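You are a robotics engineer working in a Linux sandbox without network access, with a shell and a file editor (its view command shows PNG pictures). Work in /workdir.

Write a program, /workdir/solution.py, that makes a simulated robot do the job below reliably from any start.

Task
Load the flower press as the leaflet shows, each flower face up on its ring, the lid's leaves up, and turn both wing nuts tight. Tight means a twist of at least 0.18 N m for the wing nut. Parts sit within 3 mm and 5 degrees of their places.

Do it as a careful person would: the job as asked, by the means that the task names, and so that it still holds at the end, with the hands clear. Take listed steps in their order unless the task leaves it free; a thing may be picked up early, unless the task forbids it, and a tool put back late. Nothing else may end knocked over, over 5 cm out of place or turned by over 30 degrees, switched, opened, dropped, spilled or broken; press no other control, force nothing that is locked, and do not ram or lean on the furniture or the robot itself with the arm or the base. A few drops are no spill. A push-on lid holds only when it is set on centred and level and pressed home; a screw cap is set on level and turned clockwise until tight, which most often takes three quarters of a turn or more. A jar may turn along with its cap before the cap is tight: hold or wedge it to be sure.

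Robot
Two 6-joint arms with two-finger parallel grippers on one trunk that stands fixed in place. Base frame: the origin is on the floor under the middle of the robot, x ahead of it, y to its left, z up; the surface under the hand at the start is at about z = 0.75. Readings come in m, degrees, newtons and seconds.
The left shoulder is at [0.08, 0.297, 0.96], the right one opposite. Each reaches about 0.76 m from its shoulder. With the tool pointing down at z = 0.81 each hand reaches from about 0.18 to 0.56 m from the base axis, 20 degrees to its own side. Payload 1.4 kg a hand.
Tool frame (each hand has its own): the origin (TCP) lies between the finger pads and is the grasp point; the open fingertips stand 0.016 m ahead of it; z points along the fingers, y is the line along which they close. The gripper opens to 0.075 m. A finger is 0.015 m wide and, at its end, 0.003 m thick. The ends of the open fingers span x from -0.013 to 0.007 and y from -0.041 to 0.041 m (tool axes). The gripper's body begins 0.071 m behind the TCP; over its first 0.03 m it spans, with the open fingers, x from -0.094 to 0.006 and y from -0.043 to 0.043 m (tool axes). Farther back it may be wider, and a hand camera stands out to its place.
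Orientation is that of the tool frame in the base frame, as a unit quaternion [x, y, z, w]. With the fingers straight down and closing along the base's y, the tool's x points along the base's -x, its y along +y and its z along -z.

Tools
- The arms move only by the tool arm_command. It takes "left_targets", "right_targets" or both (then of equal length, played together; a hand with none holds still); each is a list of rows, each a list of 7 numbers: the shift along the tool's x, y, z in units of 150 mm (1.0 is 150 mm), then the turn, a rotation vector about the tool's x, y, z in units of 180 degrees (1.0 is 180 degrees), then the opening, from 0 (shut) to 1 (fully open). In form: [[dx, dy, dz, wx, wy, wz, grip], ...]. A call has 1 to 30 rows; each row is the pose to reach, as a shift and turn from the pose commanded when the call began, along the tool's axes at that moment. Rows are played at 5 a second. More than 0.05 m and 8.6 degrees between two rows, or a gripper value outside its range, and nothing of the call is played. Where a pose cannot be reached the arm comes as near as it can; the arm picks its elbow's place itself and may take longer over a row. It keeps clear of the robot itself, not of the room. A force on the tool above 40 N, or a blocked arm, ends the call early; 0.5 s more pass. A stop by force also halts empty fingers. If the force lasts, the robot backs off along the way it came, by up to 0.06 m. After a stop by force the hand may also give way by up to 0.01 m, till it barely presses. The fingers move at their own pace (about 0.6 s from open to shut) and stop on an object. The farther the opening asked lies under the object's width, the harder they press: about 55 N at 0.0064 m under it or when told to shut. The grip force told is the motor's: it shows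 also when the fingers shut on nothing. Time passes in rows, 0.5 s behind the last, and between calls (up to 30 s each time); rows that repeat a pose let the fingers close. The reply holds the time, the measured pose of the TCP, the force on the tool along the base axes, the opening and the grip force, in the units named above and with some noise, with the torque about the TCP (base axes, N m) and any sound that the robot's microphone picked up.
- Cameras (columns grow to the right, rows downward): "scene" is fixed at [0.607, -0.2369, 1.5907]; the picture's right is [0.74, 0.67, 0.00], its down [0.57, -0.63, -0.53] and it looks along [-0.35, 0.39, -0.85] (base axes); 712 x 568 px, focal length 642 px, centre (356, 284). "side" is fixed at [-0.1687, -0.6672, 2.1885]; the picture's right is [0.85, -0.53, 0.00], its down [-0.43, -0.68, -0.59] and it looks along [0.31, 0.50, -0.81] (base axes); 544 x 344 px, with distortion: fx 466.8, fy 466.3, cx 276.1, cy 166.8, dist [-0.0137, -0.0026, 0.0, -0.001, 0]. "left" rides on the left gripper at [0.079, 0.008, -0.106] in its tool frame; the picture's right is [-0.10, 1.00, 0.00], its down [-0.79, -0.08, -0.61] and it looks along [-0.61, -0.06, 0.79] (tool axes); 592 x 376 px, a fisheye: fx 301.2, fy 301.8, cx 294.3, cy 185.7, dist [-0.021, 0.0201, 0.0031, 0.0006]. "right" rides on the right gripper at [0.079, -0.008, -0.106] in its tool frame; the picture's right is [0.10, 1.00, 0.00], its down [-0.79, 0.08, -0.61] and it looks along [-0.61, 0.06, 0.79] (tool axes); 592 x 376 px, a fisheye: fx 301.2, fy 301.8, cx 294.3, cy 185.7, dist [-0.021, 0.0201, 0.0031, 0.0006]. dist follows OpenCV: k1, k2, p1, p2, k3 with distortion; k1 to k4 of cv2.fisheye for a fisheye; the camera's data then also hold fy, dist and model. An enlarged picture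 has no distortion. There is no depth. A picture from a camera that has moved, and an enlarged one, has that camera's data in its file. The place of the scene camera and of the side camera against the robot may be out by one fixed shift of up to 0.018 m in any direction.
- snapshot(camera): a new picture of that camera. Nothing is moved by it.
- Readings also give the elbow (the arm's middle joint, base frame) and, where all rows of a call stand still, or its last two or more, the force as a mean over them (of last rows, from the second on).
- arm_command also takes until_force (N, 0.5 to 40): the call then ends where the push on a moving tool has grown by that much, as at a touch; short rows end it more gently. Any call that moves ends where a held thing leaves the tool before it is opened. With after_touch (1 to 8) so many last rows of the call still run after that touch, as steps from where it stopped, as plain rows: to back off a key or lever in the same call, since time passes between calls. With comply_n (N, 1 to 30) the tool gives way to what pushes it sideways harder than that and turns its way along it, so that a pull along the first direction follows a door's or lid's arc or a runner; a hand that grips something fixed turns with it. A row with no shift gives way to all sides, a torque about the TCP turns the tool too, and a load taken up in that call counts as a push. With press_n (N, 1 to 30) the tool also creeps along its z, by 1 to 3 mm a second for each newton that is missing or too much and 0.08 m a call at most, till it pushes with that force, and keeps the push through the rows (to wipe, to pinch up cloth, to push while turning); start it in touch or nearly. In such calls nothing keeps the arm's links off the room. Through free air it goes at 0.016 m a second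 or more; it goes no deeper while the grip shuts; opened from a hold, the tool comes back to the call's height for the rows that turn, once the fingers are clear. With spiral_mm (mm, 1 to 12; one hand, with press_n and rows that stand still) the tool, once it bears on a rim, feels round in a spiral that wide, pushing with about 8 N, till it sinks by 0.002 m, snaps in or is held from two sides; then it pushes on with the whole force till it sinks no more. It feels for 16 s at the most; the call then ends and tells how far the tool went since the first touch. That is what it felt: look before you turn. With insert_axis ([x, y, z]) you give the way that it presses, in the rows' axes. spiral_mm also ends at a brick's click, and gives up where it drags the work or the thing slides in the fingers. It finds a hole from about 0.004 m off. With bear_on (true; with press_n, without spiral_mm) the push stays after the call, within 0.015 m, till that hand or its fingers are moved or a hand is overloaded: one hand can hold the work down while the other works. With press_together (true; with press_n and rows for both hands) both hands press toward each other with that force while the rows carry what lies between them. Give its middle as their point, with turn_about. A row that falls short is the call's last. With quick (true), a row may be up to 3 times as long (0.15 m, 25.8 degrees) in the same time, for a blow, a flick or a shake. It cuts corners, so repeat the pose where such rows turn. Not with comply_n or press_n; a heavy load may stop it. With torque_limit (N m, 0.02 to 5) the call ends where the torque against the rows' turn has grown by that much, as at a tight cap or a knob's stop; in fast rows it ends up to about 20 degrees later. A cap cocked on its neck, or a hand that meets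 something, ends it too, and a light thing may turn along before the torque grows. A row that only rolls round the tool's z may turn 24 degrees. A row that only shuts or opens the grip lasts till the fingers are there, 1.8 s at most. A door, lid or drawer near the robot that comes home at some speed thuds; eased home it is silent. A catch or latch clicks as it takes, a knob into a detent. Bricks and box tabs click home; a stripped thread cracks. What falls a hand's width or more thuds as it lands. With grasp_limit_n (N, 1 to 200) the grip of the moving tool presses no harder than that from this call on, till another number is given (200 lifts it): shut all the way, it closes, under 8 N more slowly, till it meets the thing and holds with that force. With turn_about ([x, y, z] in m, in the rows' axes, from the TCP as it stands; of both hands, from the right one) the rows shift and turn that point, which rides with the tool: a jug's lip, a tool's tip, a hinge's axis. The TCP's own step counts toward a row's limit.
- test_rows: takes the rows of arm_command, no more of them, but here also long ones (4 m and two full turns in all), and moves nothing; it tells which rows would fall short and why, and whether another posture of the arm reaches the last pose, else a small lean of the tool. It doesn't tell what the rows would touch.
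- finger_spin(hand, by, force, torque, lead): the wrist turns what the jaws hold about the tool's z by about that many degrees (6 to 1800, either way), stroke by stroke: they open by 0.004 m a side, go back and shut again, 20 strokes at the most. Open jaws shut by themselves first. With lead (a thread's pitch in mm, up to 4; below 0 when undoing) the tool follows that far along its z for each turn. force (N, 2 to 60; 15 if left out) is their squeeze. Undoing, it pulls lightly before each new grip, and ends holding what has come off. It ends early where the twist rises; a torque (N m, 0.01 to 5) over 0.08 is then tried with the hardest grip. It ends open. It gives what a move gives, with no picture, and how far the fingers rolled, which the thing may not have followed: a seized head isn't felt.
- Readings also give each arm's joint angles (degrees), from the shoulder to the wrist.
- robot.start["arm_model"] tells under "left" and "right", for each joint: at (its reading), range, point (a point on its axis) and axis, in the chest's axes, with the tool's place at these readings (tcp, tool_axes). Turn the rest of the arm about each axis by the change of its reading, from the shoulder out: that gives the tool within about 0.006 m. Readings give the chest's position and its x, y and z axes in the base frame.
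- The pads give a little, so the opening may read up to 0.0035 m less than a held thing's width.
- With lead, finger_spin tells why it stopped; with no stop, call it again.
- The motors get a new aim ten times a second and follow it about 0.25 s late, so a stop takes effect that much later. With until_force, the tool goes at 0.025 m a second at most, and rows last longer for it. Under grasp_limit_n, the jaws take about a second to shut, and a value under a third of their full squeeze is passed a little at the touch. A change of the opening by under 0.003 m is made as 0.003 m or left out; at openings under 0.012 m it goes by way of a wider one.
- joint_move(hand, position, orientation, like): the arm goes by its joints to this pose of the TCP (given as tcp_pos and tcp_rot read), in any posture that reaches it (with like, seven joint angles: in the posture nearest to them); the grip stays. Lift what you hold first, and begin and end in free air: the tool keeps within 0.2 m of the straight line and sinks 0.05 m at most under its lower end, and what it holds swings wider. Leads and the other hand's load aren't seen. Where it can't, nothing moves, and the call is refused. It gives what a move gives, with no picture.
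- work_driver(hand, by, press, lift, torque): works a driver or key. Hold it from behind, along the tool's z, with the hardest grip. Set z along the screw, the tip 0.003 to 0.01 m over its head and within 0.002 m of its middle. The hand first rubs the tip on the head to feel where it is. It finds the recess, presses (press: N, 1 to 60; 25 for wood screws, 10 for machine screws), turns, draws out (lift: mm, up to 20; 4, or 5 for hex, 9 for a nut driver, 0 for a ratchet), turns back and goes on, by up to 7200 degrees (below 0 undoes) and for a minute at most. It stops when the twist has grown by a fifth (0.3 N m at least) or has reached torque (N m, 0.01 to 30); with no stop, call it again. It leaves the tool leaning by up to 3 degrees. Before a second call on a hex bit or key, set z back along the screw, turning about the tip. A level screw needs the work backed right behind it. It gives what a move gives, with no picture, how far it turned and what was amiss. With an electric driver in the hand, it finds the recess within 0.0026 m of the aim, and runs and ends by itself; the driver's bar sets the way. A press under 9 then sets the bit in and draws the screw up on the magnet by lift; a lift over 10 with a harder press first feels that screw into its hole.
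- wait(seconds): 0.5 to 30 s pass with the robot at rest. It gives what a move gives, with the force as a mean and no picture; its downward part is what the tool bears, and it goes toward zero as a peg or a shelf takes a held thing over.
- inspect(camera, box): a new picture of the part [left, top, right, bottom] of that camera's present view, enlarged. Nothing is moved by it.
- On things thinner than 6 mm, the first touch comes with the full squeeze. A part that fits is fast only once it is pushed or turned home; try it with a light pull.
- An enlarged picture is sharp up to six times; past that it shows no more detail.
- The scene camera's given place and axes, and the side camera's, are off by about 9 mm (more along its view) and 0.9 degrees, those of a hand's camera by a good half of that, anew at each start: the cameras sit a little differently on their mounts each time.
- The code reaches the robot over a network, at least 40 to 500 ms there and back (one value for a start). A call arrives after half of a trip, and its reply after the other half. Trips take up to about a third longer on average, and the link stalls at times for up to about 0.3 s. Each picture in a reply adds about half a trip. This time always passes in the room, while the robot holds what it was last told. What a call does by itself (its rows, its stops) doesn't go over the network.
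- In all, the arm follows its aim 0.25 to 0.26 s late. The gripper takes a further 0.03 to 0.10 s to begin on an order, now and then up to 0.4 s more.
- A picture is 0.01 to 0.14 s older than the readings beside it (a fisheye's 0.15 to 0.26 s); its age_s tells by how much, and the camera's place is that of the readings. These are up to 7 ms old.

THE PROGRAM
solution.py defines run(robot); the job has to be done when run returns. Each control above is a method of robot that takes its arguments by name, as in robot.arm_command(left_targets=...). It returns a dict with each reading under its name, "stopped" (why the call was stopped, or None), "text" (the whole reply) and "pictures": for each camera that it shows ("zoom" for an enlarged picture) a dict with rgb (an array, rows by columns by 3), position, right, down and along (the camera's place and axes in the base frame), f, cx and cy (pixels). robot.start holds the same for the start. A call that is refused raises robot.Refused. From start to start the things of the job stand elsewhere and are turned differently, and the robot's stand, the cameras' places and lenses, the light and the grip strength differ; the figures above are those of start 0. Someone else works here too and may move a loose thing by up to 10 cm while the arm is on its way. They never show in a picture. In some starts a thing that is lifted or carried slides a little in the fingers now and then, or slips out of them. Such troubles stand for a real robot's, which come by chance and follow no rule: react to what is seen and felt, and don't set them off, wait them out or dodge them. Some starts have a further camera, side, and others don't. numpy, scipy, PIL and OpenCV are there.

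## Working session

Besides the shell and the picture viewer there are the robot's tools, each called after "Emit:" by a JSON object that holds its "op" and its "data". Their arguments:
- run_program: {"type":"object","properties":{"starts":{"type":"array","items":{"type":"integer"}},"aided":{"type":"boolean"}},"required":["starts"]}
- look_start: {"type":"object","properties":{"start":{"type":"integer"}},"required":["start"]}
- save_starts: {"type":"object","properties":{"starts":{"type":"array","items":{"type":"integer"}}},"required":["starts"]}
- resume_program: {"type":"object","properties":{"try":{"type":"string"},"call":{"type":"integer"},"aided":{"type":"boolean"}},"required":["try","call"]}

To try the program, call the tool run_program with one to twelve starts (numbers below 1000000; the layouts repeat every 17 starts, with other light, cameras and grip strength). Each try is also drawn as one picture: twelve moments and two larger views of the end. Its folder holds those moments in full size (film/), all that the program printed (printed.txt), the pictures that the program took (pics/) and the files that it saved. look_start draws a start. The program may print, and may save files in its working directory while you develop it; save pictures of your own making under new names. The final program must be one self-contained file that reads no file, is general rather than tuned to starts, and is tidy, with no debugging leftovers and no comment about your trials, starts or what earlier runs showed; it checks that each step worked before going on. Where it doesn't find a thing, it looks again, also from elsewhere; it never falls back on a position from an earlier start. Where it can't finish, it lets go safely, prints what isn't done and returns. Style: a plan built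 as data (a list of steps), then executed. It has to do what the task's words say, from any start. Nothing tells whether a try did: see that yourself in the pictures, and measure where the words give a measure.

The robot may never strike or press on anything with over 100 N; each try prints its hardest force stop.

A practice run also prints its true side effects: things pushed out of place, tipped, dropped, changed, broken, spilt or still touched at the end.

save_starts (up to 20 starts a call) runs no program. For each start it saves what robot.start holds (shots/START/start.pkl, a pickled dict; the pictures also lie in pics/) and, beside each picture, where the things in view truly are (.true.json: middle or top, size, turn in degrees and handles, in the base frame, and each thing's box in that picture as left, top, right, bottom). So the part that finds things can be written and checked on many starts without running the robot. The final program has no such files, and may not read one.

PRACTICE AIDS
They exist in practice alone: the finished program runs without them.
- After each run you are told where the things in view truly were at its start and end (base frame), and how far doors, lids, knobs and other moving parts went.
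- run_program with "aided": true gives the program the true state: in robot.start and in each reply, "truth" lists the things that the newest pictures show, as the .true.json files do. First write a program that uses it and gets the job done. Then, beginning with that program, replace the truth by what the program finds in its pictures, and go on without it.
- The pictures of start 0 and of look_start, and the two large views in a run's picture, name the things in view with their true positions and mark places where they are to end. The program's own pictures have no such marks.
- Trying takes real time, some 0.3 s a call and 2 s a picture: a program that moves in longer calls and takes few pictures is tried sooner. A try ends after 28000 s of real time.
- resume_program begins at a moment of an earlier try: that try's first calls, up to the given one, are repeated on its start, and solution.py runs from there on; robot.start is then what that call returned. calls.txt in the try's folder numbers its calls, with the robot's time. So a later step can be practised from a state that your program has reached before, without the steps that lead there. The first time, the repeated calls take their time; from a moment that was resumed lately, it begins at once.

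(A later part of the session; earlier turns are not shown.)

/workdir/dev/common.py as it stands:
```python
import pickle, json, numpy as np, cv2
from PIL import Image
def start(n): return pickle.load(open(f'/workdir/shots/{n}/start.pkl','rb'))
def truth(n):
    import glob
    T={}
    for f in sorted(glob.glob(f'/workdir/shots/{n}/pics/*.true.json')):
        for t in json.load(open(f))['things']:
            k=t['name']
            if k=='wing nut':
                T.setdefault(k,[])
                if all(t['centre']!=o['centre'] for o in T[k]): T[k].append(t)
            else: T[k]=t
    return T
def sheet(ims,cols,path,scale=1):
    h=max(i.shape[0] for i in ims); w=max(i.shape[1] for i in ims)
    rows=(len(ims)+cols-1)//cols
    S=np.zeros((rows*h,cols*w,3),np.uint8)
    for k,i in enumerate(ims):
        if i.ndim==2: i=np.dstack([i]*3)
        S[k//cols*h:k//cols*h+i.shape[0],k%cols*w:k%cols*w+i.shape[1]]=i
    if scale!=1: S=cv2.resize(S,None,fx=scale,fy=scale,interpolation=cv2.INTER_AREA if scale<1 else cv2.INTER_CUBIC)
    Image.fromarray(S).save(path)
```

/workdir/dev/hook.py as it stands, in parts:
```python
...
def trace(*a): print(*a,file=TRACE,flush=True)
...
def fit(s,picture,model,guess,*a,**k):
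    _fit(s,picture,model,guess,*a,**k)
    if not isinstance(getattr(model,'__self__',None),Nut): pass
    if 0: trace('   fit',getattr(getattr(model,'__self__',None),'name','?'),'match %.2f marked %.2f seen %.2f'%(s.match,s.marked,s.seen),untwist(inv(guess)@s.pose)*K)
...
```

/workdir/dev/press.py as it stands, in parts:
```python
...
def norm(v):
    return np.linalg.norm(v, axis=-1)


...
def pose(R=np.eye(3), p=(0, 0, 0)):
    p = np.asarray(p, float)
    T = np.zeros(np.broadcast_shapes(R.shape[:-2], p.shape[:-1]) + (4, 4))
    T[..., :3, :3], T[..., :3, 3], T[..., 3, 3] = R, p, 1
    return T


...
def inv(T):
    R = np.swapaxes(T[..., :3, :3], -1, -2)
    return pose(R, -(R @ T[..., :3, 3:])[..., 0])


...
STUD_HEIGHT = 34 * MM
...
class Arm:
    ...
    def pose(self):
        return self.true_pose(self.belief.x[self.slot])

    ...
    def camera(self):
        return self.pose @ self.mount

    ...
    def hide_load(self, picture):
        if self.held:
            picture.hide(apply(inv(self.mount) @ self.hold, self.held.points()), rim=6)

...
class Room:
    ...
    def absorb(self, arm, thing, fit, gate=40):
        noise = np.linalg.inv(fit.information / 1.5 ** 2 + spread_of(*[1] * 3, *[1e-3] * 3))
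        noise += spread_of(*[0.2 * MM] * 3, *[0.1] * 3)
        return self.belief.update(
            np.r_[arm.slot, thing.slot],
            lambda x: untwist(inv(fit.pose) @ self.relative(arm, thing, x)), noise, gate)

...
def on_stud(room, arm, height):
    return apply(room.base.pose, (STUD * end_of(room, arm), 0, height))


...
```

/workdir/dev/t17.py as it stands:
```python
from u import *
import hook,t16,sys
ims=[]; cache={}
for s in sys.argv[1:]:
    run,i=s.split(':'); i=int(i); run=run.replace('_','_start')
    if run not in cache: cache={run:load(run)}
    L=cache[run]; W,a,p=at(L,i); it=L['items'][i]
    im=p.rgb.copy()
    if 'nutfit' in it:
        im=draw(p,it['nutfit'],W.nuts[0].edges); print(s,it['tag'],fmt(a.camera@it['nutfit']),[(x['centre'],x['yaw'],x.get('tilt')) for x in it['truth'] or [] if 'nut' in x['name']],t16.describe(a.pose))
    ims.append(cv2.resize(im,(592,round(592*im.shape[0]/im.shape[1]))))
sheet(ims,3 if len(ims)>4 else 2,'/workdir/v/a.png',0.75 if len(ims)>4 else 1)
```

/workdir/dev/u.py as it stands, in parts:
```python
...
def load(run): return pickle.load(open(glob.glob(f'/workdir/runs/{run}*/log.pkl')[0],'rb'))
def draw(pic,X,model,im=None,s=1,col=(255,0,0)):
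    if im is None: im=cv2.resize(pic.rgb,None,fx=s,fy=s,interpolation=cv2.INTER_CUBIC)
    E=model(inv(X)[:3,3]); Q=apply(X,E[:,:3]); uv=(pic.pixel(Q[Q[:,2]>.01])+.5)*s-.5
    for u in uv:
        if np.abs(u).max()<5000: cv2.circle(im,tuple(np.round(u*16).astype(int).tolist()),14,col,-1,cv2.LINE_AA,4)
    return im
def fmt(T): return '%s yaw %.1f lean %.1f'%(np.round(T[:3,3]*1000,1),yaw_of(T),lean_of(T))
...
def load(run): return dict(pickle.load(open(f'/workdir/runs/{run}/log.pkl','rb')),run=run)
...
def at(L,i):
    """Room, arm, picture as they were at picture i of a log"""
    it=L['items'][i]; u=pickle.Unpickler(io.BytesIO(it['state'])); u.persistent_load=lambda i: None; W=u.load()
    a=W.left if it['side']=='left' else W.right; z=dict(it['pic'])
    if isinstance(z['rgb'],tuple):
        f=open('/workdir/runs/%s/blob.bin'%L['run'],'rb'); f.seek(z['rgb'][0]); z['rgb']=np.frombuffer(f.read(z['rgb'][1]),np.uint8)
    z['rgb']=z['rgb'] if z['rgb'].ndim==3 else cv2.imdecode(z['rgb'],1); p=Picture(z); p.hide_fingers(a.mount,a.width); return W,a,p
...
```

```bash
cd /workdir && cat > dev/troubles.sh <<'E'
#!/bin/bash
# the trace from the last picture before each trouble
for d in /workdir/runs/$1_start*; do awk -v n=$(basename $d) '/^pic /{buf=$1" "$2" "$3" "$4" "$7" "$8" "$9} !/^pic /&&!/MARK|Done|settle|wind|  off /{buf=buf"\n      "$0} /Trouble/{print "== "n" "buf; buf=""}' $d/trace.txt | cut -c1-${2:-170}; done
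E
chmod +x dev/troubles.sh; dev/troubles.sh 033 | grep -v surprise | sed 's/  */ /g' | grep -v 'fit \(board\|green\)'
```

```text
== 033_start51 pic 13 call 43 left see_load sl
 load white pad w 53.4 [ 0.57 0.05 0.69 -0.46 0.02 0.31]
 t 105 c 44 Trouble (put on the white pad, rings up): the left arm has fallen short of a pose. [3 min]
== 033_start51 pic 58 call 250 left confirm take
 nut score 0.06 match 0.05 seen 1.00 [ 0. 6.93 5.38 0.46 1.31 -2.35]
 t 510 c 250 Trouble (screw on the left wing nut): the wing nut is not where it was. [16 min]
== 033_start51 pic 98 call 450 right confirm steady_press
 fit base match 0.88 marked 0.81 seen 1.00 [ 2.27 2.35 0.58 -0.05 -0.39 -1.81]
 t 939 c 450 Trouble (turn both wing nuts tight): the base is not where it was. [51 min]
== 033_start52 pic 29 call 119 right confirm check_flowers
 fit base match 0.92 marked 0.97 seen 1.00 [-1.24 -1.35 1.76 0.86 0.29 -0.44]
 t 257 c 119 Trouble (check all three flowers): a flower has strayed from its ring. [7 min]
== 033_start52 pic 39 call 161 left confirm take
 fit lid match 0.61 marked 0.58 seen 0.97 [3.32 0.45 1.5 0.04 0.09 0.06]
 t 338 c 161 Trouble (put on the lid, leaves up): the lid is not where it was. [9 min]
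== 033_start52 pic 70 call 317 right confirm take
 nut score 0.06 match 0.01 seen 0.92 [ 9.49 8.67 6.12 -0. 0.55 -0.06]
 t 676 c 317 Trouble (screw on the right wing nut): the wing nut is not where it was. [26 min]
== 033_start53 pic 29 call 120 right confirm check_flowers
 fit base match 0.91 marked 0.84 seen 1.00 [ 1.3 0.2 -0.35 -0.28 0.11 -0.26]
 t 246 c 120 Trouble (check all three flowers): a flower has strayed from its ring. [7 min]
== 033_start58 pic 17 call 59 right confirm take
 call 69 STOP stopped in row 11 (right hand): the held thing left the tool; the commanded pose is now the measured one
 t 156 c 70 Trouble (lay the pink flower on its ring): the pink flower has slipped out of the fingers. [4 min]
== 033_start58 pic 19 call 76 right confirm take
 t 188 c 88 Trouble (lay the pink flower on its ring): the fingers have missed the pink flower. [5 min]
== 033_start58 pic 91 call 451 right confirm steady_press
 fit base match 0.84 marked 0.82 seen 1.00 [-1.46 1.76 -0.35 -0.54 -0.63 -1.47]
 t 945 c 451 Trouble (turn both wing nuts tight): the base is not where it was. [52 min]
== 033_start59 pic 29 call 120 left confirm lay_flower
 fit base match 0.51 marked 0.96 seen 0.90 [-0.49 -0.92 -1.47 -0.28 0.34 -0.19]
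 t 244 c 120 Trouble (lay the yellow flower on its ring): the base is not where it was. [7 min]
== 033_start59 pic 34 call 139 right confirm check_flowers
 fit base match 0.96 marked 0.78 seen 1.00 [-0.96 0.88 0.61 0.44 -0.51 -0.02]
 t 277 c 139 Trouble (check all three flowers): a flower has strayed from its ring. [8 min]
== 033_start59 pic 41 call 173 right confirm check_flowers
 fit base match 0.96 marked 0.78 seen 1.00 [-2.72 -1.41 0.16 0.6 -0.52 0.21]
 t 334 c 173 Trouble (check all three flowers): a flower has strayed from its ring. [9 min]
== 033_start59 pic 56 call 234 left confirm take
 nut score 0.71 match 0.84 seen 1.00 [ 0.15 -0.58 0.68 -1.01 0.04 1.4 ]
 t 447 c 238 Trouble (stand the left wing nut up): the fingers have missed the wing nut. [13 min]
== 033_start60 pic 35 call 148 left confirm lay_flower
 fit base match 0.41 marked 1.00 seen 0.91 [-0.1 1.81 -1.31 -0.09 0.05 -1.39]
 t 336 c 148 Trouble (check all three flowers): the base is not where it was. [9 min]
== 033_start60 pic 39 call 164 left confirm lay_flower
 fit base match 0.46 marked 1.00 seen 0.88 [-0.55 1.7 -0.81 -0.22 -0.05 -1.25]
 t 368 c 164 Trouble (check all three flowers): the base is not where it was. [10 min]
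== 033_start60 pic 57 call 240 left spot_nut follow_leads
 nut score 0.76 match 0.75 seen 1.00 
 t 557 c 242 Trouble (stand the right wing nut up): the right arm has fallen short of a pose. [16 min]
== 033_start60 pic 60 call 262 left spot_nut follow_leads
 nut score 0.74 match 0.85 seen 1.00 
 t 613 c 264 Trouble (stand the right wing nut up): the right arm has fallen short of a pose. [18 min]
== 033_start62 pic 38 call 146 right confirm check_flowers
 fit base match 0.90 marked 0.78 seen 1.00 [-2.43 0.54 1.97 0.31 -0.23 0.17]
 t 292 c 146 Trouble (check all three flowers): a flower has strayed from its ring. [9 min]
== 033_start62 pic 40 call 157 left confirm lay_flower
 load yellow flower w 29.7 [ 0.21 -0.45 0. -0. -0. 0. ]
 fit base match 0.51 marked 1.00 seen 0.80 [-1.45 -2.47 -1.46 -0.07 0.17 -1.4 ]
 t 311 c 157 Trouble (check all three flowers): the base is not where it was. [10 min]
== 033_start62 pic 45 call 171 left confirm take
 t 344 c 171 Trouble (check all three flowers): the yellow flower does not sit well in the fingers. [11 min]
== 033_start62 pic 47 call 181 left confirm take
 t 373 c 186 Trouble (check all three flowers): the yellow flower has slipped out of the fingers. [12 min]
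== 033_start62 pic 49 call 192 left confirm take
 t 394 c 197 Trouble (check all three flowers): the fingers have missed the yellow flower. [13 min]
== 033_start63 pic 44 call 177 right see_load sl
 nut score 0.32 match 0.51 seen 0.96 [ 2.37 -7.06 4.84 2.04 5.2 9.3 ]
 t 409 c 177 Trouble (stand the right wing nut up): the wing nut does not sit well in the fingers. [12 min]
== 033_start63 pic 52 call 218 left confirm take
 nut score 0.04 match 0.11 seen 0.91 [10.21 9.78 7.53 2.69 -0.05 4.94]
 t 524 c 218 Trouble (screw on the left wing nut): the wing nut is not where it was. [16 min]
== 033_start64 pic 34 call 127 left see_load sl
 t 258 c 127 Trouble (put on the lid, leaves up): the lid does not sit well in the fingers. [7 min]
== 033_start64 pic 92 call 422 right confirm steady_press
 fit base match 0.88 marked 0.76 seen 1.00 [ 1.07 3.68 -0.78 -0.02 -0.35 -1.46]
 t 891 c 422 Trouble (turn both wing nuts tight): the base is not where it was. [52 min]
== 033_start65 pic 32 call 138 left confirm take
 fit lid match 0.97 marked 0.92 seen 0.81 [-1.6 4.94 2.82 0.31 -0.26 0.34]
 t 257 c 138 Trouble (put on the lid, leaves up): the lid is not where it was. [7 min]
== 033_start66 pic 95 call 434 right confirm steady_press
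 fit base match 0.81 marked 0.79 seen 1.00 [ 1.47 -0.98 -0.79 0.57 0.64 -2.12]
 t 1125 c 434 Trouble (turn both wing nuts tight): the base is not where it was. [57 min]
== 033_start67 pic 49 call 180 left confirm take
 nut score 0.07 match 0.07 seen 1.00 [-3.07 4.96 -2.47 -6.48 -6.5 0.45]
 t 419 c 180 Trouble (stand the left wing nut up): the wing nut is not where it was. [13 min]
== 033_start67 pic 51 call 186 left confirm take
 nut score 0.11 match 0.17 seen 1.00 [ 2.58 6.74 -4.29 -3.55 -1.87 2.49]
 t 438 c 186 Trouble (stand the left wing nut up): the wing nut is not where it was. [13 min]
== 033_start67 pic 87 call 359 right see_on_stud see
 nut score 0.20 match 0.25 seen 1.00 [ 5.72 -1.86 -2.6 2.89 -0.39 45.87]
 t 843 c 359 Trouble (screw on the right wing nut): the wing nut is not seen on its stud. [35 min]
== 033_start67 pic 94 call 389 right confirm take
 nut score 0.79 match 0.91 seen 1.00 [-0.13 1.28 -0.51 0.34 0.42 -0.65]
 call 392 STOP stopped in row 2 (right hand): the held thing left the tool; the commanded pose is now the measured one
 t 934 c 394 Trouble (screw on the right wing nut): the fingers have missed the wing nut. [38 min]
== 033_start67 pic 96 call 400 right confirm take
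 nut score 0.68 match 0.74 seen 1.00 [-0.05 -1.15 0.04 0.14 -0.47 2.05]
 t 959 c 404 Trouble (screw on the right wing nut): the fingers have missed the wing nut. [38 min]
```

```bash
cd /workdir/dev && cat > t31.py <<'E'
"""true places of a thing at a range of pictures"""
from u import *
import hook,sys,t16
name=sys.argv[1]
for s in sys.argv[2:]:
    run,a,b=s.split(':'); L=load(run.replace('_','_start')); print('==',s)
    for i in range(int(a),min(int(b)+1,len(L['items']))):
        it=L['items'][i]; u=pickle.Unpickler(io.BytesIO(it['state'])); u.persistent_load=lambda i: None; W=u.load(); arm=W.left if it['side']=='left' else W.right
        print(i,'c',it['call'],it['side'][0],it['tag'],arm.held and arm.held.name,[(x['centre'],x['yaw'],x.get('tilt')) for x in it['truth'] or [] if name in x['name']],'tcp',arm.pose[:3,3].round(3).tolist())
E
python t31.py nut 033_51:56:60 033_52:68:72 033_63:42:54 033_67:46:53 033_67:82:100 033_59:55:59; python t31.py lid 033_52:37:41 033_65:30:34 033_64:32:38
```

```text
== 033_51:56:60
56 c 240 r see_load wing nut [([0.443, 0.035, 0.777], 31.0, 101), ([0.444, 0.16, 0.769], -31.0, 0)] tcp [0.446, 0.031, 0.79]
57 c 247 r spot_nut None [([0.456, -0.004, 0.769], 52.0, 0), ([0.444, 0.16, 0.769], -31.0, 0)] tcp [0.485, -0.066, 0.815]
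58 c 250 l confirm None [([0.456, -0.004, 0.769], 52.0, 0), ([0.477, 0.219, 0.769], -31.0, 0)] tcp [0.444, 0.159, 0.81]
59 c 254 l spot_nut None [([0.456, -0.004, 0.769], 52.0, 0), ([0.477, 0.219, 0.769], -31.0, 0)] tcp [0.409, 0.116, 0.829]
60 c 256 l scan None [([0.456, -0.004, 0.769], 52.0, 0), ([0.477, 0.219, 0.769], -31.0, 0)] tcp [0.458, 0.135, 0.897]
== 033_52:68:72
68 c 304 l see_on_stud None [([0.357, 0.049, 0.812], 37.0, 0), ([0.487, -0.205, 0.769], 174.0, 0)] tcp [0.357, 0.052, 0.822]
69 c 310 l see_on_stud None [([0.357, 0.049, 0.812], -143.0, 0), ([0.487, -0.205, 0.769], 174.0, 0)] tcp [0.358, 0.052, 0.821]
70 c 317 r confirm None [([0.357, 0.049, 0.812], -143.0, 0), ([0.538, -0.195, 0.769], 134.0, 0)] tcp [0.488, -0.207, 0.808]
71 c 321 r spot_nut None [([0.357, 0.049, 0.812], -143.0, 0), ([0.538, -0.195, 0.769], 134.0, 0)] tcp [0.494, -0.26, 0.83]
72 c 323 r scan None [([0.357, 0.049, 0.812], -143.0, 0), ([0.538, -0.195, 0.769], 134.0, 0)] tcp [0.484, -0.167, 0.894]
== 033_63:42:54
42 c 168 l spot_nut None [([0.466, 0.071, 0.769], -41.0, 0), ([0.595, 0.005, 0.757], -7.0, 90)] tcp [0.428, 0.017, 0.832]
43 c 171 r confirm None [([0.466, 0.071, 0.769], -41.0, 0), ([0.595, 0.005, 0.757], -7.0, 90)] tcp [0.592, 0.005, 0.794]
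44 c 177 r see_load wing nut [([0.466, 0.071, 0.769], -41.0, 0), ([0.598, 0.006, 0.767], -2.0, 92)] tcp [0.595, 0.009, 0.782]
45 c 186 l spot_nut None [([0.466, 0.071, 0.769], -41.0, 0), ([0.545, 0.009, 0.764], 45.0, 101)] tcp [0.549, 0.071, 0.833]
46 c 189 r confirm None [([0.466, 0.071, 0.769], -41.0, 0), ([0.545, 0.009, 0.764], 45.0, 101)] tcp [0.547, 0.008, 0.807]
47 c 194 r see_load wing nut [([0.466, 0.071, 0.769], -41.0, 0), ([0.547, 0.006, 0.775], 51.0, 92)] tcp [0.542, 0.005, 0.79]
48 c 201 r spot_nut None [([0.466, 0.071, 0.769], -41.0, 0), ([0.529, -0.069, 0.764], 8.0, 101)] tcp [0.541, -0.13, 0.834]
49 c 203 r confirm None [([0.466, 0.071, 0.769], -41.0, 0), ([0.529, -0.069, 0.764], 8.0, 101)] tcp [0.532, -0.078, 0.804]
50 c 208 r see_load wing nut [([0.466, 0.071, 0.769], -41.0, 0), ([0.53, -0.069, 0.78], 10.0, 102)] tcp [0.532, -0.074, 0.793]
51 c 215 r spot_nut None [([0.466, 0.071, 0.769], -41.0, 0), ([0.467, -0.077, 0.769], 113.0, 0)] tcp [0.433, -0.028, 0.833]
52 c 218 l confirm None [([0.492, 0.008, 0.769], -37.0, 0), ([0.467, -0.077, 0.769], 113.0, 0)] tcp [0.468, 0.068, 0.809]
53 c 222 l spot_nut None [([0.492, 0.008, 0.769], -37.0, 0), ([0.467, -0.077, 0.769], 113.0, 0)] tcp [0.421, 0.034, 0.832]
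54 c 224 l scan None [([0.492, 0.008, 0.769], -37.0, 0), ([0.467, -0.077, 0.769], 113.0, 0)] tcp [0.446, 0.032, 0.9]
== 033_67:46:53
46 c 166 l confirm None [([0.484, 0.093, 0.764], -91.0, 112), ([0.223, -0.074, 0.764], -96.0, 112)] tcp [0.487, 0.095, 0.803]
47 c 171 l see_load wing nut [([0.484, 0.092, 0.78], -92.0, 117), ([0.223, -0.074, 0.764], -96.0, 112)] tcp [0.49, 0.095, 0.796]
48 c 178 l spot_nut None [([0.46, 0.029, 0.764], -95.0, 112), ([0.223, -0.074, 0.764], -96.0, 112)] tcp [0.483, 0.083, 0.825]
49 c 180 l confirm None [([0.46, 0.029, 0.764], -95.0, 112), ([0.223, -0.074, 0.764], -96.0, 112)] tcp [0.451, 0.03, 0.803]
50 c 184 l spot_nut None [([0.46, 0.029, 0.764], -95.0, 112), ([0.223, -0.074, 0.764], -96.0, 112)] tcp [0.486, 0.082, 0.825]
51 c 186 l confirm None [([0.46, 0.029, 0.764], -95.0, 112), ([0.223, -0.074, 0.764], -96.0, 112)] tcp [0.451, 0.032, 0.802]
52 c 190 l spot_nut None [([0.46, 0.029, 0.764], -95.0, 112), ([0.223, -0.074, 0.764], -96.0, 112)] tcp [0.486, 0.083, 0.824]
53 c 192 l confirm None [([0.46, 0.029, 0.764], -95.0, 112), ([0.223, -0.074, 0.764], -96.0, 112)] tcp [0.454, 0.031, 0.803]
== 033_67:82:100
82 c 340 r see_load wing nut [([0.346, 0.118, 0.812], -140.0, 0), ([0.243, -0.014, 0.783], -175.0, 0)] tcp [0.243, -0.016, 0.794]
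83 c 343 l confirm None [([0.346, 0.118, 0.812], -140.0, 0), ([0.374, -0.036, 0.842], -115.0, 1)] tcp [0.339, 0.156, 0.823]
84 c 346 r confirm wing nut [([0.345, 0.117, 0.812], -139.0, 0), ([0.374, -0.036, 0.842], -115.0, 1)] tcp [0.376, -0.038, 0.853]
85 c 347 r see_load wing nut [([0.345, 0.117, 0.812], -139.0, 0), ([0.374, -0.036, 0.842], -115.0, 1)] tcp [0.377, -0.038, 0.853]
86 c 355 r see_load wing nut [([0.345, 0.117, 0.812], -139.0, 0), ([0.377, -0.04, 0.818], -115.0, 1)] tcp [0.379, -0.042, 0.829]
87 c 359 r see_on_stud None [([0.345, 0.117, 0.812], -139.0, 0), ([0.415, -0.133, 0.769], 111.0, 180)] tcp [0.377, -0.04, 0.829]
88 c 368 r spot_nut None [([0.345, 0.117, 0.812], -139.0, 0), ([0.415, -0.133, 0.769], 111.0, 180)] tcp [0.423, -0.058, 0.832]
89 c 370 r scan None [([0.345, 0.117, 0.812], -139.0, 0), ([0.415, -0.133, 0.769], 111.0, 180)] tcp [0.383, -0.02, 0.896]
90 c 372 r spot_nut None [([0.345, 0.117, 0.812], -139.0, 0), ([0.415, -0.133, 0.769], 111.0, 180)] tcp [0.426, -0.09, 0.833]
91 c 374 r confirm None [([0.345, 0.117, 0.812], -139.0, 0), ([0.415, -0.133, 0.769], 111.0, 180)] tcp [0.414, -0.133, 0.811]
92 c 379 r see_load wing nut [([0.345, 0.117, 0.812], -139.0, 0), ([0.416, -0.133, 0.782], 111.0, 180)] tcp [0.414, -0.129, 0.794]
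93 c 387 r spot_nut None [([0.345, 0.117, 0.812], -139.0, 0), ([0.278, -0.103, 0.764], -25.0, 112)] tcp [0.254, -0.063, 0.831]
94 c 389 r confirm None [([0.345, 0.117, 0.812], -139.0, 0), ([0.278, -0.103, 0.764], -25.0, 112)] tcp [0.273, -0.114, 0.801]
95 c 398 r spot_nut None [([0.345, 0.117, 0.812], -139.0, 0), ([0.277, -0.121, 0.764], 53.0, 112)] tcp [0.295, -0.058, 0.83]
96 c 400 r confirm None [([0.345, 0.117, 0.812], -139.0, 0), ([0.277, -0.121, 0.764], 53.0, 112)] tcp [0.28, -0.125, 0.803]
97 c 408 r spot_nut None [([0.345, 0.117, 0.812], -139.0, 0), ([0.277, -0.121, 0.764], 53.0, 112)] tcp [0.321, -0.139, 0.831]
98 c 410 r confirm None [([0.345, 0.117, 0.812], -139.0, 0), ([0.277, -0.121, 0.764], 53.0, 112)] tcp [0.28, -0.124, 0.804]
99 c 415 r see_load wing nut [([0.345, 0.117, 0.812], -139.0, 0), ([0.273, -0.119, 0.779], 53.0, 109)] tcp [0.277, -0.125, 0.791]
100 c 422 r spot_nut None [([0.345, 0.117, 0.812], -139.0, 0), ([0.279, -0.111, 0.769], -160.0, 0)] tcp [0.256, -0.063, 0.831]
== 033_59:55:59
55 c 232 l confirm None [([0.336, -0.101, 0.764], 93.0, 112), ([0.287, 0.051, 0.758], -119.0, 132)] tcp [0.399, 0.062, 0.844]
56 c 234 l confirm None [([0.336, -0.101, 0.764], 93.0, 112), ([0.287, 0.051, 0.758], -119.0, 132)] tcp [0.283, 0.05, 0.795]
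57 c 242 l spot_nut None [([0.336, -0.101, 0.764], 93.0, 112), ([0.287, 0.051, 0.758], -119.0, 132)] tcp [0.345, 0.034, 0.833]
58 c 245 r confirm None [([0.336, -0.101, 0.764], 93.0, 112), ([0.287, 0.051, 0.758], -119.0, 132)] tcp [0.291, 0.05, 0.794]
59 c 250 r see_load wing nut [([0.336, -0.101, 0.764], 93.0, 112), ([0.288, 0.052, 0.77], -118.0, 111)] tcp [0.29, 0.051, 0.781]
== 033_52:37:41
37 c 155 l see_load green pad [([0.581, 0.195, 0.781], -90.0, 0)] tcp [0.358, -0.016, 0.816]
38 c 159 l confirm None [([0.581, 0.195, 0.781], -90.0, 0)] tcp [0.357, -0.016, 0.836]
39 c 161 l confirm None [([0.581, 0.195, 0.781], -90.0, 0)] tcp [0.582, 0.227, 0.823]
40 c 165 l scan None [([0.581, 0.195, 0.781], -90.0, 0)] tcp [0.545, 0.159, 0.888]
41 c 167 l confirm None [([0.581, 0.195, 0.781], -90.0, 0)] tcp [0.582, 0.209, 0.823]
== 033_65:30:34
30 c 132 l see_load green pad [([0.566, 0.246, 0.781], -88.0, 0)] tcp [0.343, 0.012, 0.814]
31 c 136 l confirm None [([0.566, 0.246, 0.781], -88.0, 0)] tcp [0.342, 0.013, 0.835]
32 c 138 l confirm None [([0.566, 0.246, 0.781], -88.0, 0)] tcp [0.571, 0.231, 0.828]
33 c 142 l scan None [([0.566, 0.246, 0.781], -88.0, 0)] tcp [0.54, 0.215, 0.893]
34 c 144 l confirm None [([0.566, 0.246, 0.781], -88.0, 0)] tcp [0.569, 0.261, 0.822]
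== 033_64:32:38
32 c 118 l confirm None [([0.514, 0.219, 0.781], -90.0, 0)] tcp [0.431, 0.017, 0.837]
33 c 120 l confirm None [([0.514, 0.219, 0.781], -90.0, 0)] tcp [0.51, 0.233, 0.82]
34 c 127 l see_load lid [([0.512, 0.219, 0.781], -90.0, 0)] tcp [0.515, 0.232, 0.808]
35 c 132 l scan None [([0.512, 0.219, 0.781], -90.0, 0)] tcp [0.506, 0.18, 0.889]
36 c 134 l confirm None [([0.512, 0.219, 0.781], -90.0, 0)] tcp [0.512, 0.23, 0.817]
37 c 140 l see_load lid [([0.511, 0.218, 0.793], -90.0, 1)] tcp [0.511, 0.232, 0.804]
38 c 142 l confirm lid [([0.359, 0.002, 0.82], -90.0, 2)] tcp [0.359, 0.015, 0.836]
```

```bash
cd /workdir/dev && python t17.py 033_67:48 033_67:49 033_67:84 033_67:85 033_67:86 033_67:87; python t31.py base 033_67:82:88;  grep -a -A32 '^pic 82 ' ../runs/033_start67/trace.txt | cut -c1-200; grep -a -A8 '^pic 33 ' ../runs/033_start64/trace.txt | cut -c1-200; rm -f trace.txt blob.bin
```

```text
033_67:48 spot_nut [470.8  29.1 767.1] yaw -95.3 lean 112.1 [([0.46, 0.029, 0.764], -95.0, 112), ([0.223, -0.074, 0.764], -96.0, 112)] h 75 t -12 r 0 [483.  83. 825.]
033_67:49 confirm [471.5  32.1 773.2] yaw -101.6 lean 105.6 [([0.46, 0.029, 0.764], -95.0, 112), ([0.223, -0.074, 0.764], -96.0, 112)] h -4 t 51 r -0 [451.  30. 803.]
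033_67:85 see_load [375.4 -37.3 831.4] yaw 65.0 lean 0.2 [([0.345, 0.117, 0.812], -139.0, 0), ([0.374, -0.036, 0.842], -115.0, 1)] h 155 t 1 r -1 [377. -38. 853.]
033_67:86 see_load [377.8 -41.  808.2] yaw 65.0 lean 0.2 [([0.345, 0.117, 0.812], -139.0, 0), ([0.377, -0.04, 0.818], -115.0, 1)] h 155 t 0 r -0 [379. -42. 829.]
033_67:87 see_on_stud [376.3 -45.9 806.1] yaw -26.2 lean 2.8 [([0.345, 0.117, 0.812], -139.0, 0), ([0.415, -0.133, 0.769], 111.0, 180)] h 10 t 0 r -0 [377. -40. 829.]
== 033_67:82:88
82 c 340 r see_load wing nut [([0.36, 0.04, 0.784], -80.0, 0)] tcp [0.243, -0.016, 0.794]
83 c 343 l confirm None [([0.36, 0.04, 0.784], -80.0, 0)] tcp [0.339, 0.156, 0.823]
84 c 346 r confirm wing nut [([0.359, 0.039, 0.784], -79.0, 0)] tcp [0.376, -0.038, 0.853]
85 c 347 r see_load wing nut [([0.359, 0.039, 0.784], -79.0, 0)] tcp [0.377, -0.038, 0.853]
86 c 355 r see_load wing nut [([0.359, 0.04, 0.784], -79.0, 0)] tcp [0.379, -0.042, 0.829]
87 c 359 r see_on_stud None [([0.359, 0.04, 0.784], -79.0, 0)] tcp [0.377, -0.04, 0.829]
88 c 368 r spot_nut None [([0.359, 0.04, 0.784], -79.0, 0)] tcp [0.423, -0.058, 0.832]
pic 82 call 340 t 802.7 right see_load sl creep [ 0.82 -0.45  0.53  0.01  0.1   0.03]
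   nut score 0.57 match 0.81 seen 0.85 [-0.02  0.56 -0.6  -0.27  0.79  0.26]
   load wing nut w 33.1 [-0.02  0.56 -0.6  -0.27  0.79  0.26]
pic 83 call 343 t 810.9 left confirm steady_press creep [ 0.09  0.02  0.07  0.04 -0.04  0.06]
   fit base match 0.88 marked 0.79 seen 1.00 [-4.33 -1.5  -0.28 -0.16 -0.17 -0.12]
   surprise 26.4 
   settle (0.0015,) [] [-0.14 -0.03 -0.03] F [-0.2 -0.1  0.6]
pic 84 call 346 t 816.3 right confirm start_nut creep [ 0.93 -0.92 -0.01 -0.03  0.09  0.09]
   fit base match 0.87 marked 0.88 seen 0.83 [ 4.88  2.58 -0.05 -0.11 -0.08  0.4 ]
   surprise 3.3 
pic 85 call 347 t 816.3 right see_load sl creep [ 0.09 -0.05 -0.    0.    0.    0.  ]
   nut score 0.63 match 0.92 seen 0.84 [-0.03 -0.18  0.42 -0.01 -0.18 -0.33]
   load wing nut w 33.1 [-0.03 -0.18  0.42 -0.01 -0.18 -0.33]
   settle (0.0006,) [[-0.2, 1.8, 0.7], [1.0, -1.0, 1.2], [-1.1, 0.9, 0.9], [0.7, -1.1, -0.4], [-1.1, 1.1, -1.3], [0.1, -0.9, -0.0]] [-0.13 -0.16 -0.29] F [-0.7 -0.4  1. ]
pic 86 call 355 t 831.0 right see_load sl creep [ 1.13 -0.71 -0.06 -0.04 -0.01  0.01]
   nut score 0.58 match 0.89 seen 0.83 [ 0.09 -0.23  0.34 -0.16 -0.34 -0.18]
   load wing nut w 33.1 [ 0.09 -0.23  0.34 -0.16 -0.34 -0.18]
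      t 839 wind r 225 w 33.1 33.1 f 21 [-0.06  0.03  0.01] [1.3 1.6 2.2] 
pic 87 call 359 t 843.4 right see_on_stud see creep [0.55 0.45 0.28 0.04 0.04 0.06]
   nut score 0.20 match 0.25 seen 1.00 [ 5.72 -1.86 -2.6   2.89 -0.39 45.87]
t 843 c 359 Trouble (screw on the right wing nut): the wing nut is not seen on its stud. [35 min]
pic 88 call 368 t 861.3 right spot_nut follow_leads creep [ 0.78  0.63  0.34  0.05 -0.05  0.08]
   nut score 0.28 match 0.27 seen 1.00 
pic 89 call 370 t 869.6 right scan locate creep [ 0.56  0.25  0.2  -0.02 -0.04  0.03]
   fit board match 1.00 marked 1.00 seen 0.14 [-0.4  -0.12 -0.35 -0.07  0.06  0.15]
   fit base match 0.78 marked 0.98 seen 0.86 [-1.93 -3.25  0.82 -0.17 -0.45  0.27]
   surprise 19.7 
pic 90 call 372 t 873.0 right spot_nut follow_leads creep [ 0.82 -0.03  0.18  0.08  0.07  0.05]
   nut score 0.57 match 0.57 seen 1.00 
   nut score 0.79 match 0.66 seen 1.00 [-0.03  0.23 -1.12 11.06 10.06 18.89]
   surprise 1.3 
pic 91 call 374 t 883.4 right confirm take creep [ 1.37  0.37  0.28 -0.05  0.01  0.01]
   nut score 0.68 match 0.74 seen 1.00 [ -1.75  -1.26   1.23   0.38 -10.43   0.11]
pic 33 call 120 t 246.2 left confirm take creep [-0.87 -0.83  0.36 -0.02 -0.12  0.12]
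   fit lid match 1.00 marked 1.00 seen 0.84 [ 0.16  0.81  1.36  0.04  0.29 -0.07]
   surprise 4.5 
   settle (0.0015,) [[2.6, -1.5, 3.0], [-1.0, 0.7, -0.4]] [0.09 0.42 0.05] F [ 2.8  0.3 -1.5]
   settle (0.002,) [[-0.3, -0.5, -1.7], [-0.5, -1.0, -0.1]] [ 0.18 -0.14 -0.18] F [-1.   0.2 -0.7]
   call 126 STOP stopped in row 4 (left hand): the held thing left the tool; the commanded pose is now the measured one
pic 34 call 127 t 257.7 left see_load sl creep [ 0.2  -0.16  0.24 -0.06  0.03 -0.07]
t 258 c 127 Trouble (put on the lid, leaves up): the lid does not sit well in the fingers. [7 min]
pic 35 call 132 t 265.1 left scan locate creep [-0.3  -1.53  0.14  0.05 -0.09  0.07]
```

View /workdir/v/a.png

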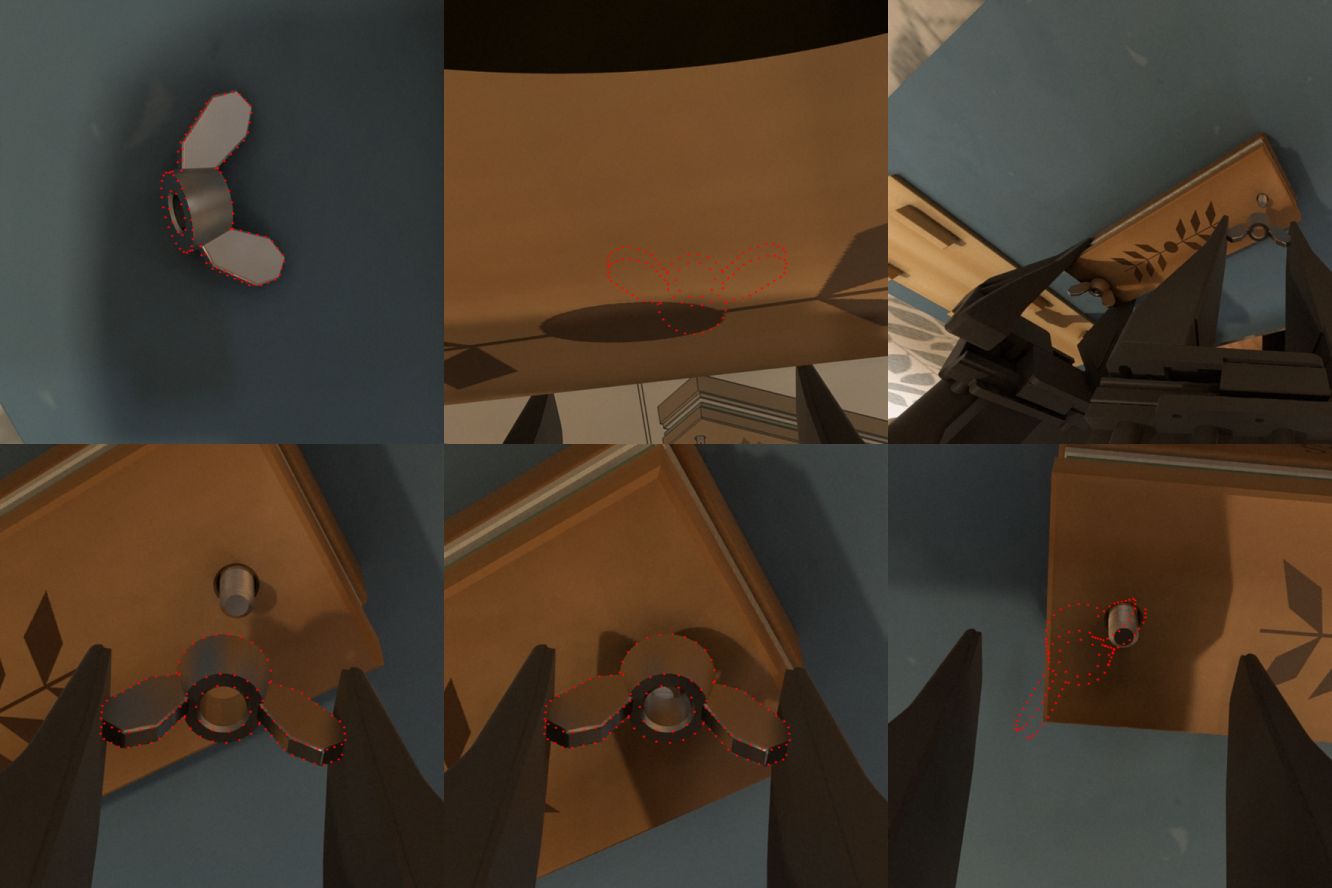

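```bash
cd /workdir/dev && cat > t32.py <<'E'
from u import *
import hook,sys
L=load('033_start67')
for i in (83,84,85,86,87):
    W,a,p=at(L,i); print(i,fmt(W.base.pose),on_stud(W,W.right,STUD_HEIGHT)*1000,fmt(a.pose@a.hold) if a.held else '')
ims=[]
for i in (83,84):
    W,a,p=at(L,i); a.hide_load(p); f=W.fit(a,p,W.base); im=draw(p,f.pose,W.base.edges,s=2,col=(0,255,0)); W.absorb(a,W.base,f); im=draw(p,inv(a.camera)@W.base.pose,W.base.edges,im,s=2); ims.append(im[150:900,200:1184])
sheet(ims,1,'/workdir/v/a.png',1)
E
python t32.py; rm -f trace.txt blob.bin
```

```text
83 [359.5  40.5 775.6] yaw -79.9 lean 0.0 [373.48 -37.63 809.59] 
84 [358.6  41.9 775.6] yaw -80.0 lean 0.0 [372.36 -36.16 809.58] [375.2 -37.3 831. ] yaw 65.3 lean 0.3
85 [361.8  37.8 775.6] yaw -79.6 lean 0.0 [376.19 -40.15 809.58] [375.3 -37.2 831. ] yaw 65.3 lean 0.3
86 [361.8  37.8 775.6] yaw -79.6 lean 0.0 [376.19 -40.15 809.58] [377.6 -41.  807.8] yaw 65.2 lean 0.3
87 [361.8  37.8 775.6] yaw -79.6 lean 0.0 [376.19 -40.15 809.58] 
```

View /workdir/v/a.png

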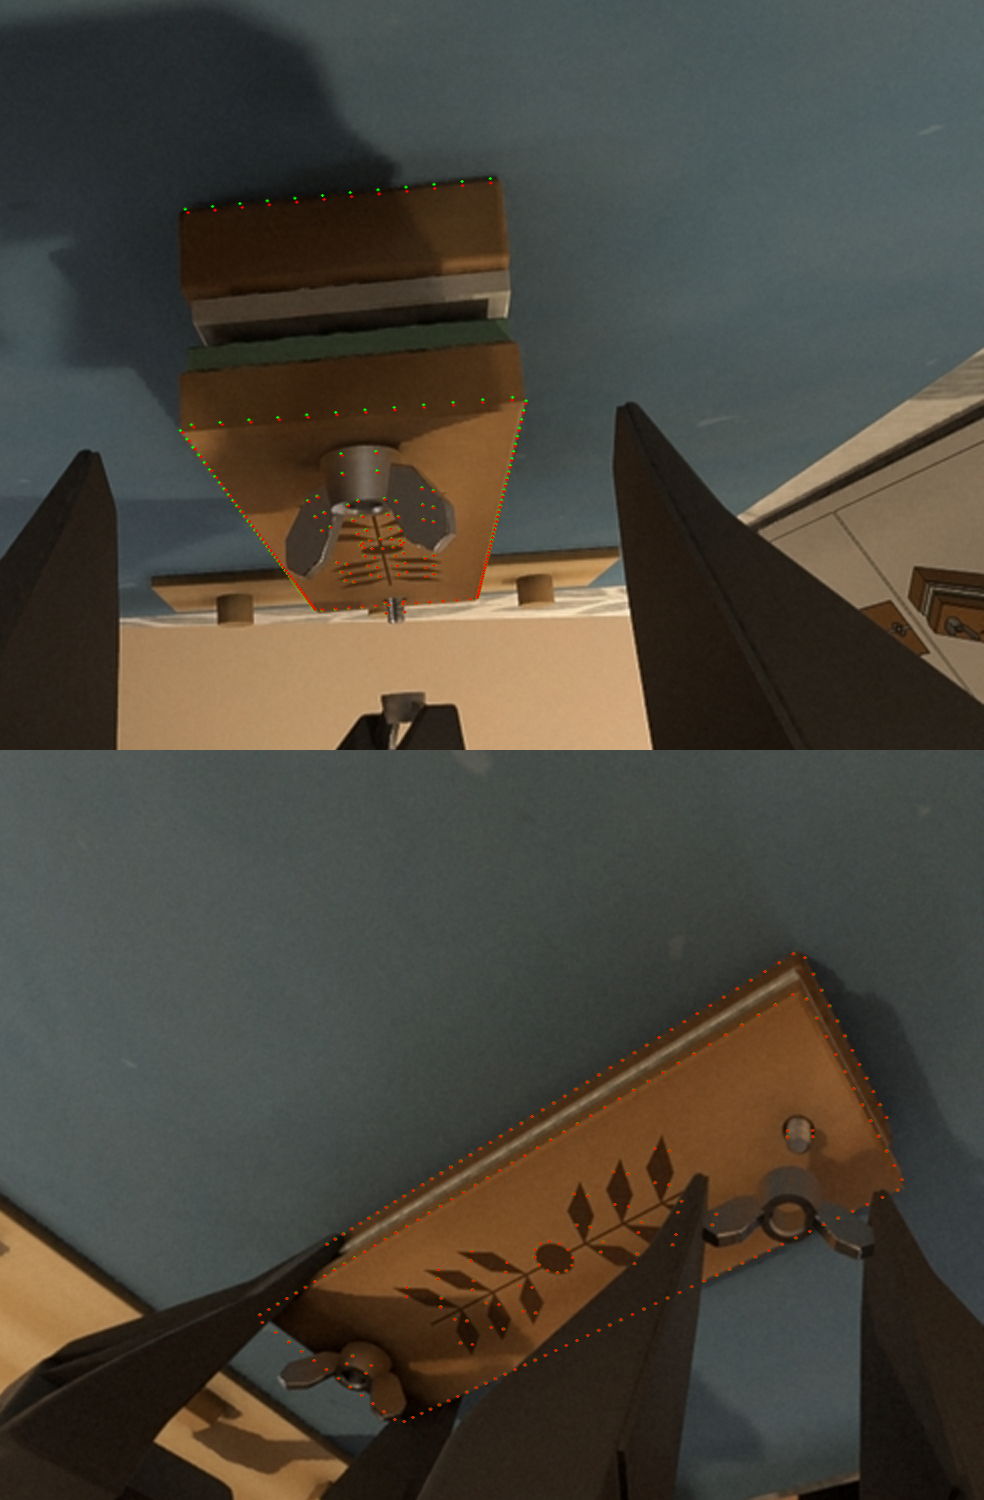

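```bash
cd /workdir/dev && cat > t33.py <<'E'
"""nut starts: foot against the stud's top before and after the first winding"""
from u import *
import hook,sys,glob,os
for d in sorted(glob.glob('/workdir/runs/%s_start*'%sys.argv[1])):
    L=load(os.path.basename(d)); I=L['items']
    for i in range(len(I)-1):
        if I[i]['tag']=='see_load' and I[i+1]['tag']=='see_on_stud':
            W,a,p=at(L,i); s=on_stud(W,a,STUD_HEIGHT); pre=(a.camera@I[i]['nutfit'])[:3,3]-s; F=a.force
            W2,a2,p2=at(L,i+1); post=(a2.camera@I[i+1]['nutfit'])[:3,3]-s
            tz=[[x['centre'][2] for x in I[k]['truth'] if 'nut' in x['name'] and norm(np.array(x['centre'][:2])-s[:2])<.02] for k in (i,i+1)]
            print(L['run'],i,a.side[0],I[i-1]['tag'],'base z %.1f'%(W.base.pose[2,3]*1000),'pre',pre*1000,'F',F,'told',((W2.nuts[0] if a2.nut is W2.nuts[0] else W2.nuts[1]).pose[:3,3]-s)*1000,'post',post*1000,tz)
E
python t33.py 033; rm -f trace.txt blob.bin
```

```text
033_start51 67 l see_load base z 775.1 pre [ 0.38  0.69 -4.08] F [-1.  -0.3  2.7] told [ 0.16 -1.22 -4.05] post [ 0.13  0.49 -3.05] [[0.816], [0.816]]
033_start51 82 r see_load base z 775.0 pre [-2.75  0.13 -2.39] F [-0.5 -1.4  3.3] told [ 0.31  0.88 -2.86] post [ 1.14  1.4  -2.98] [[0.818], [0.816]]
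033_start52 60 l see_load base z 775.1 pre [ 0.43  0.48 -4.15] F [ 0.4 -1.   1.5] told [ 2.05  0.62 -4.83] post [ 1.46  1.04 -3.76] [[0.816], [0.816]]
033_start52 82 r see_load base z 774.9 pre [-0.11 -0.48 -3.18] F [1.6 1.7 3.1] told [ 0.13  0.3  -4.77] post [-0.03  0.05 -3.76] [[0.817], [0.816]]
033_start53 55 l see_load base z 775.3 pre [ 0.6   0.67 -3.22] F [1.3 0.7 4.1] told [-0.75  0.85 -3.67] post [ 0.36  1.28 -2.74] [[0.817], [0.816]]
033_start53 70 r see_load base z 775.2 pre [ 0.04 -1.26 -2.17] F [0.1 0.2 2.8] told [-1.59 -0.1  -2.79] post [-2.18  1.55 -2.98] [[0.818], [0.817]]
033_start58 61 l see_load base z 775.4 pre [-0.9  -0.05 -3.24] F [0.  0.5 4.8] told [ 0.55  0.72 -4.63] post [ 0.46  1.6  -3.44] [[0.818], [0.816]]
033_start58 74 r see_load base z 775.3 pre [-0.79 -0.29 -3.29] F [-0.3 -0.2  1.6] told [-0.57  1.06 -4.11] post [-0.54  0.32 -4.37] [[0.817], [0.816]]
033_start59 72 l see_load base z 775.5 pre [ 1.28 -0.84 -2.56] F [0.9 0.5 3.6] told [ 1.09  2.11 -4.67] post [ 1.74  1.48 -3.97] [[0.818], [0.816]]
033_start59 86 r see_load base z 775.4 pre [-0.3   0.13 -3.31] F [-1.3  0.2  2.2] told [-1.05  0.37 -4.22] post [-0.5   0.76 -3.62] [[0.816], [0.816]]
033_start60 69 l see_load base z 775.4 pre [-0.73  0.09 -2.23] F [-1.3  1.2  3.3] told [ 1.98  0.24 -3.49] post [ 1.09  0.34 -3.12] [[0.818], [0.816]]
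033_start60 84 r see_load base z 775.3 pre [-0.81  0.62 -2.87] F [-0.2 -0.6  2.1] told [-0.27  1.85 -4.09] post [-1.31  1.76 -3.05] [[0.817], [0.816]]
033_start63 61 l see_load base z 775.4 pre [-0.15  0.84 -3.51] F [0.9 0.1 3.7] told [-0.    2.62 -4.09] post [ 0.62  1.91 -3.05] [[0.817], [0.816]]
033_start63 77 r see_load base z 775.4 pre [ 0.27 -0.01 -2.8 ] F [-0.7  0.3  3.7] told [ 0.93 -0.65 -3.85] post [ 0.46  0.88 -3.38] [[0.816], [0.816]]
033_start64 58 l see_load base z 775.7 pre [ 0.23 -0.76 -3.51] F [ 0.  -0.8  3.2] told [ 0.83 -0.39 -3.68] post [ 0.37  0.06 -2.82] [[0.816], [0.816]]
033_start64 75 r see_load base z 775.7 pre [ 0.51 -1.13 -2.1 ] F [0.  0.2 2.4] told [-0.38  1.44 -2.71] post [-1.02  1.47 -2.88] [[0.818], [0.817]]
033_start65 53 l see_load base z 775.1 pre [ 0.04  0.19 -4.37] F [0.2 0.5 3.3] told [ 0.34  0.31 -4.4 ] post [ 0.91  1.49 -3.61] [[0.817], [0.816]]
033_start65 67 r see_load base z 775.0 pre [-1.24  1.04 -2.71] F [-0.3  0.   2.7] told [-0.68  0.62 -4.44] post [-0.92  1.55 -3.54] [[0.816], [0.816]]
033_start66 63 l see_load base z 775.3 pre [-0.88  0.36 -2.01] F [ 0.5 -0.4  4.4] told [ 1.19  1.03 -3.2 ] post [ 0.09  1.54 -2.32] [[0.818], [0.816]]
033_start66 79 r see_load base z 775.3 pre [-1.32  0.13 -3.62] F [-0.2 -0.1  2.5] told [-0.45  0.07 -4.73] post [-1.12  0.38 -4.01] [[0.816], [0.816]]
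033_start67 70 l see_load base z 775.6 pre [ 0.3   0.37 -3.27] F [0.  0.3 3.1] told [-0.61 -0.34 -3.75] post [ 0.5   0.86 -2.55] [[0.817], [0.816]]
033_start67 86 r see_load base z 775.6 pre [ 1.62 -0.85 -1.43] F [-0.1 -0.1  3.5] told [ 0.69 -0.09 -0.62] post [ 0.08 -5.76 -3.49] [[0.818], []]
033_start67 106 r see_load base z 775.6 pre [ 0.64 -1.98 -1.63] F [-1.  -1.1  2.1] told [-1.66 -0.37 -2.86] post [-3.37  1.41 -2.89] [[0.818], [0.816]]
```

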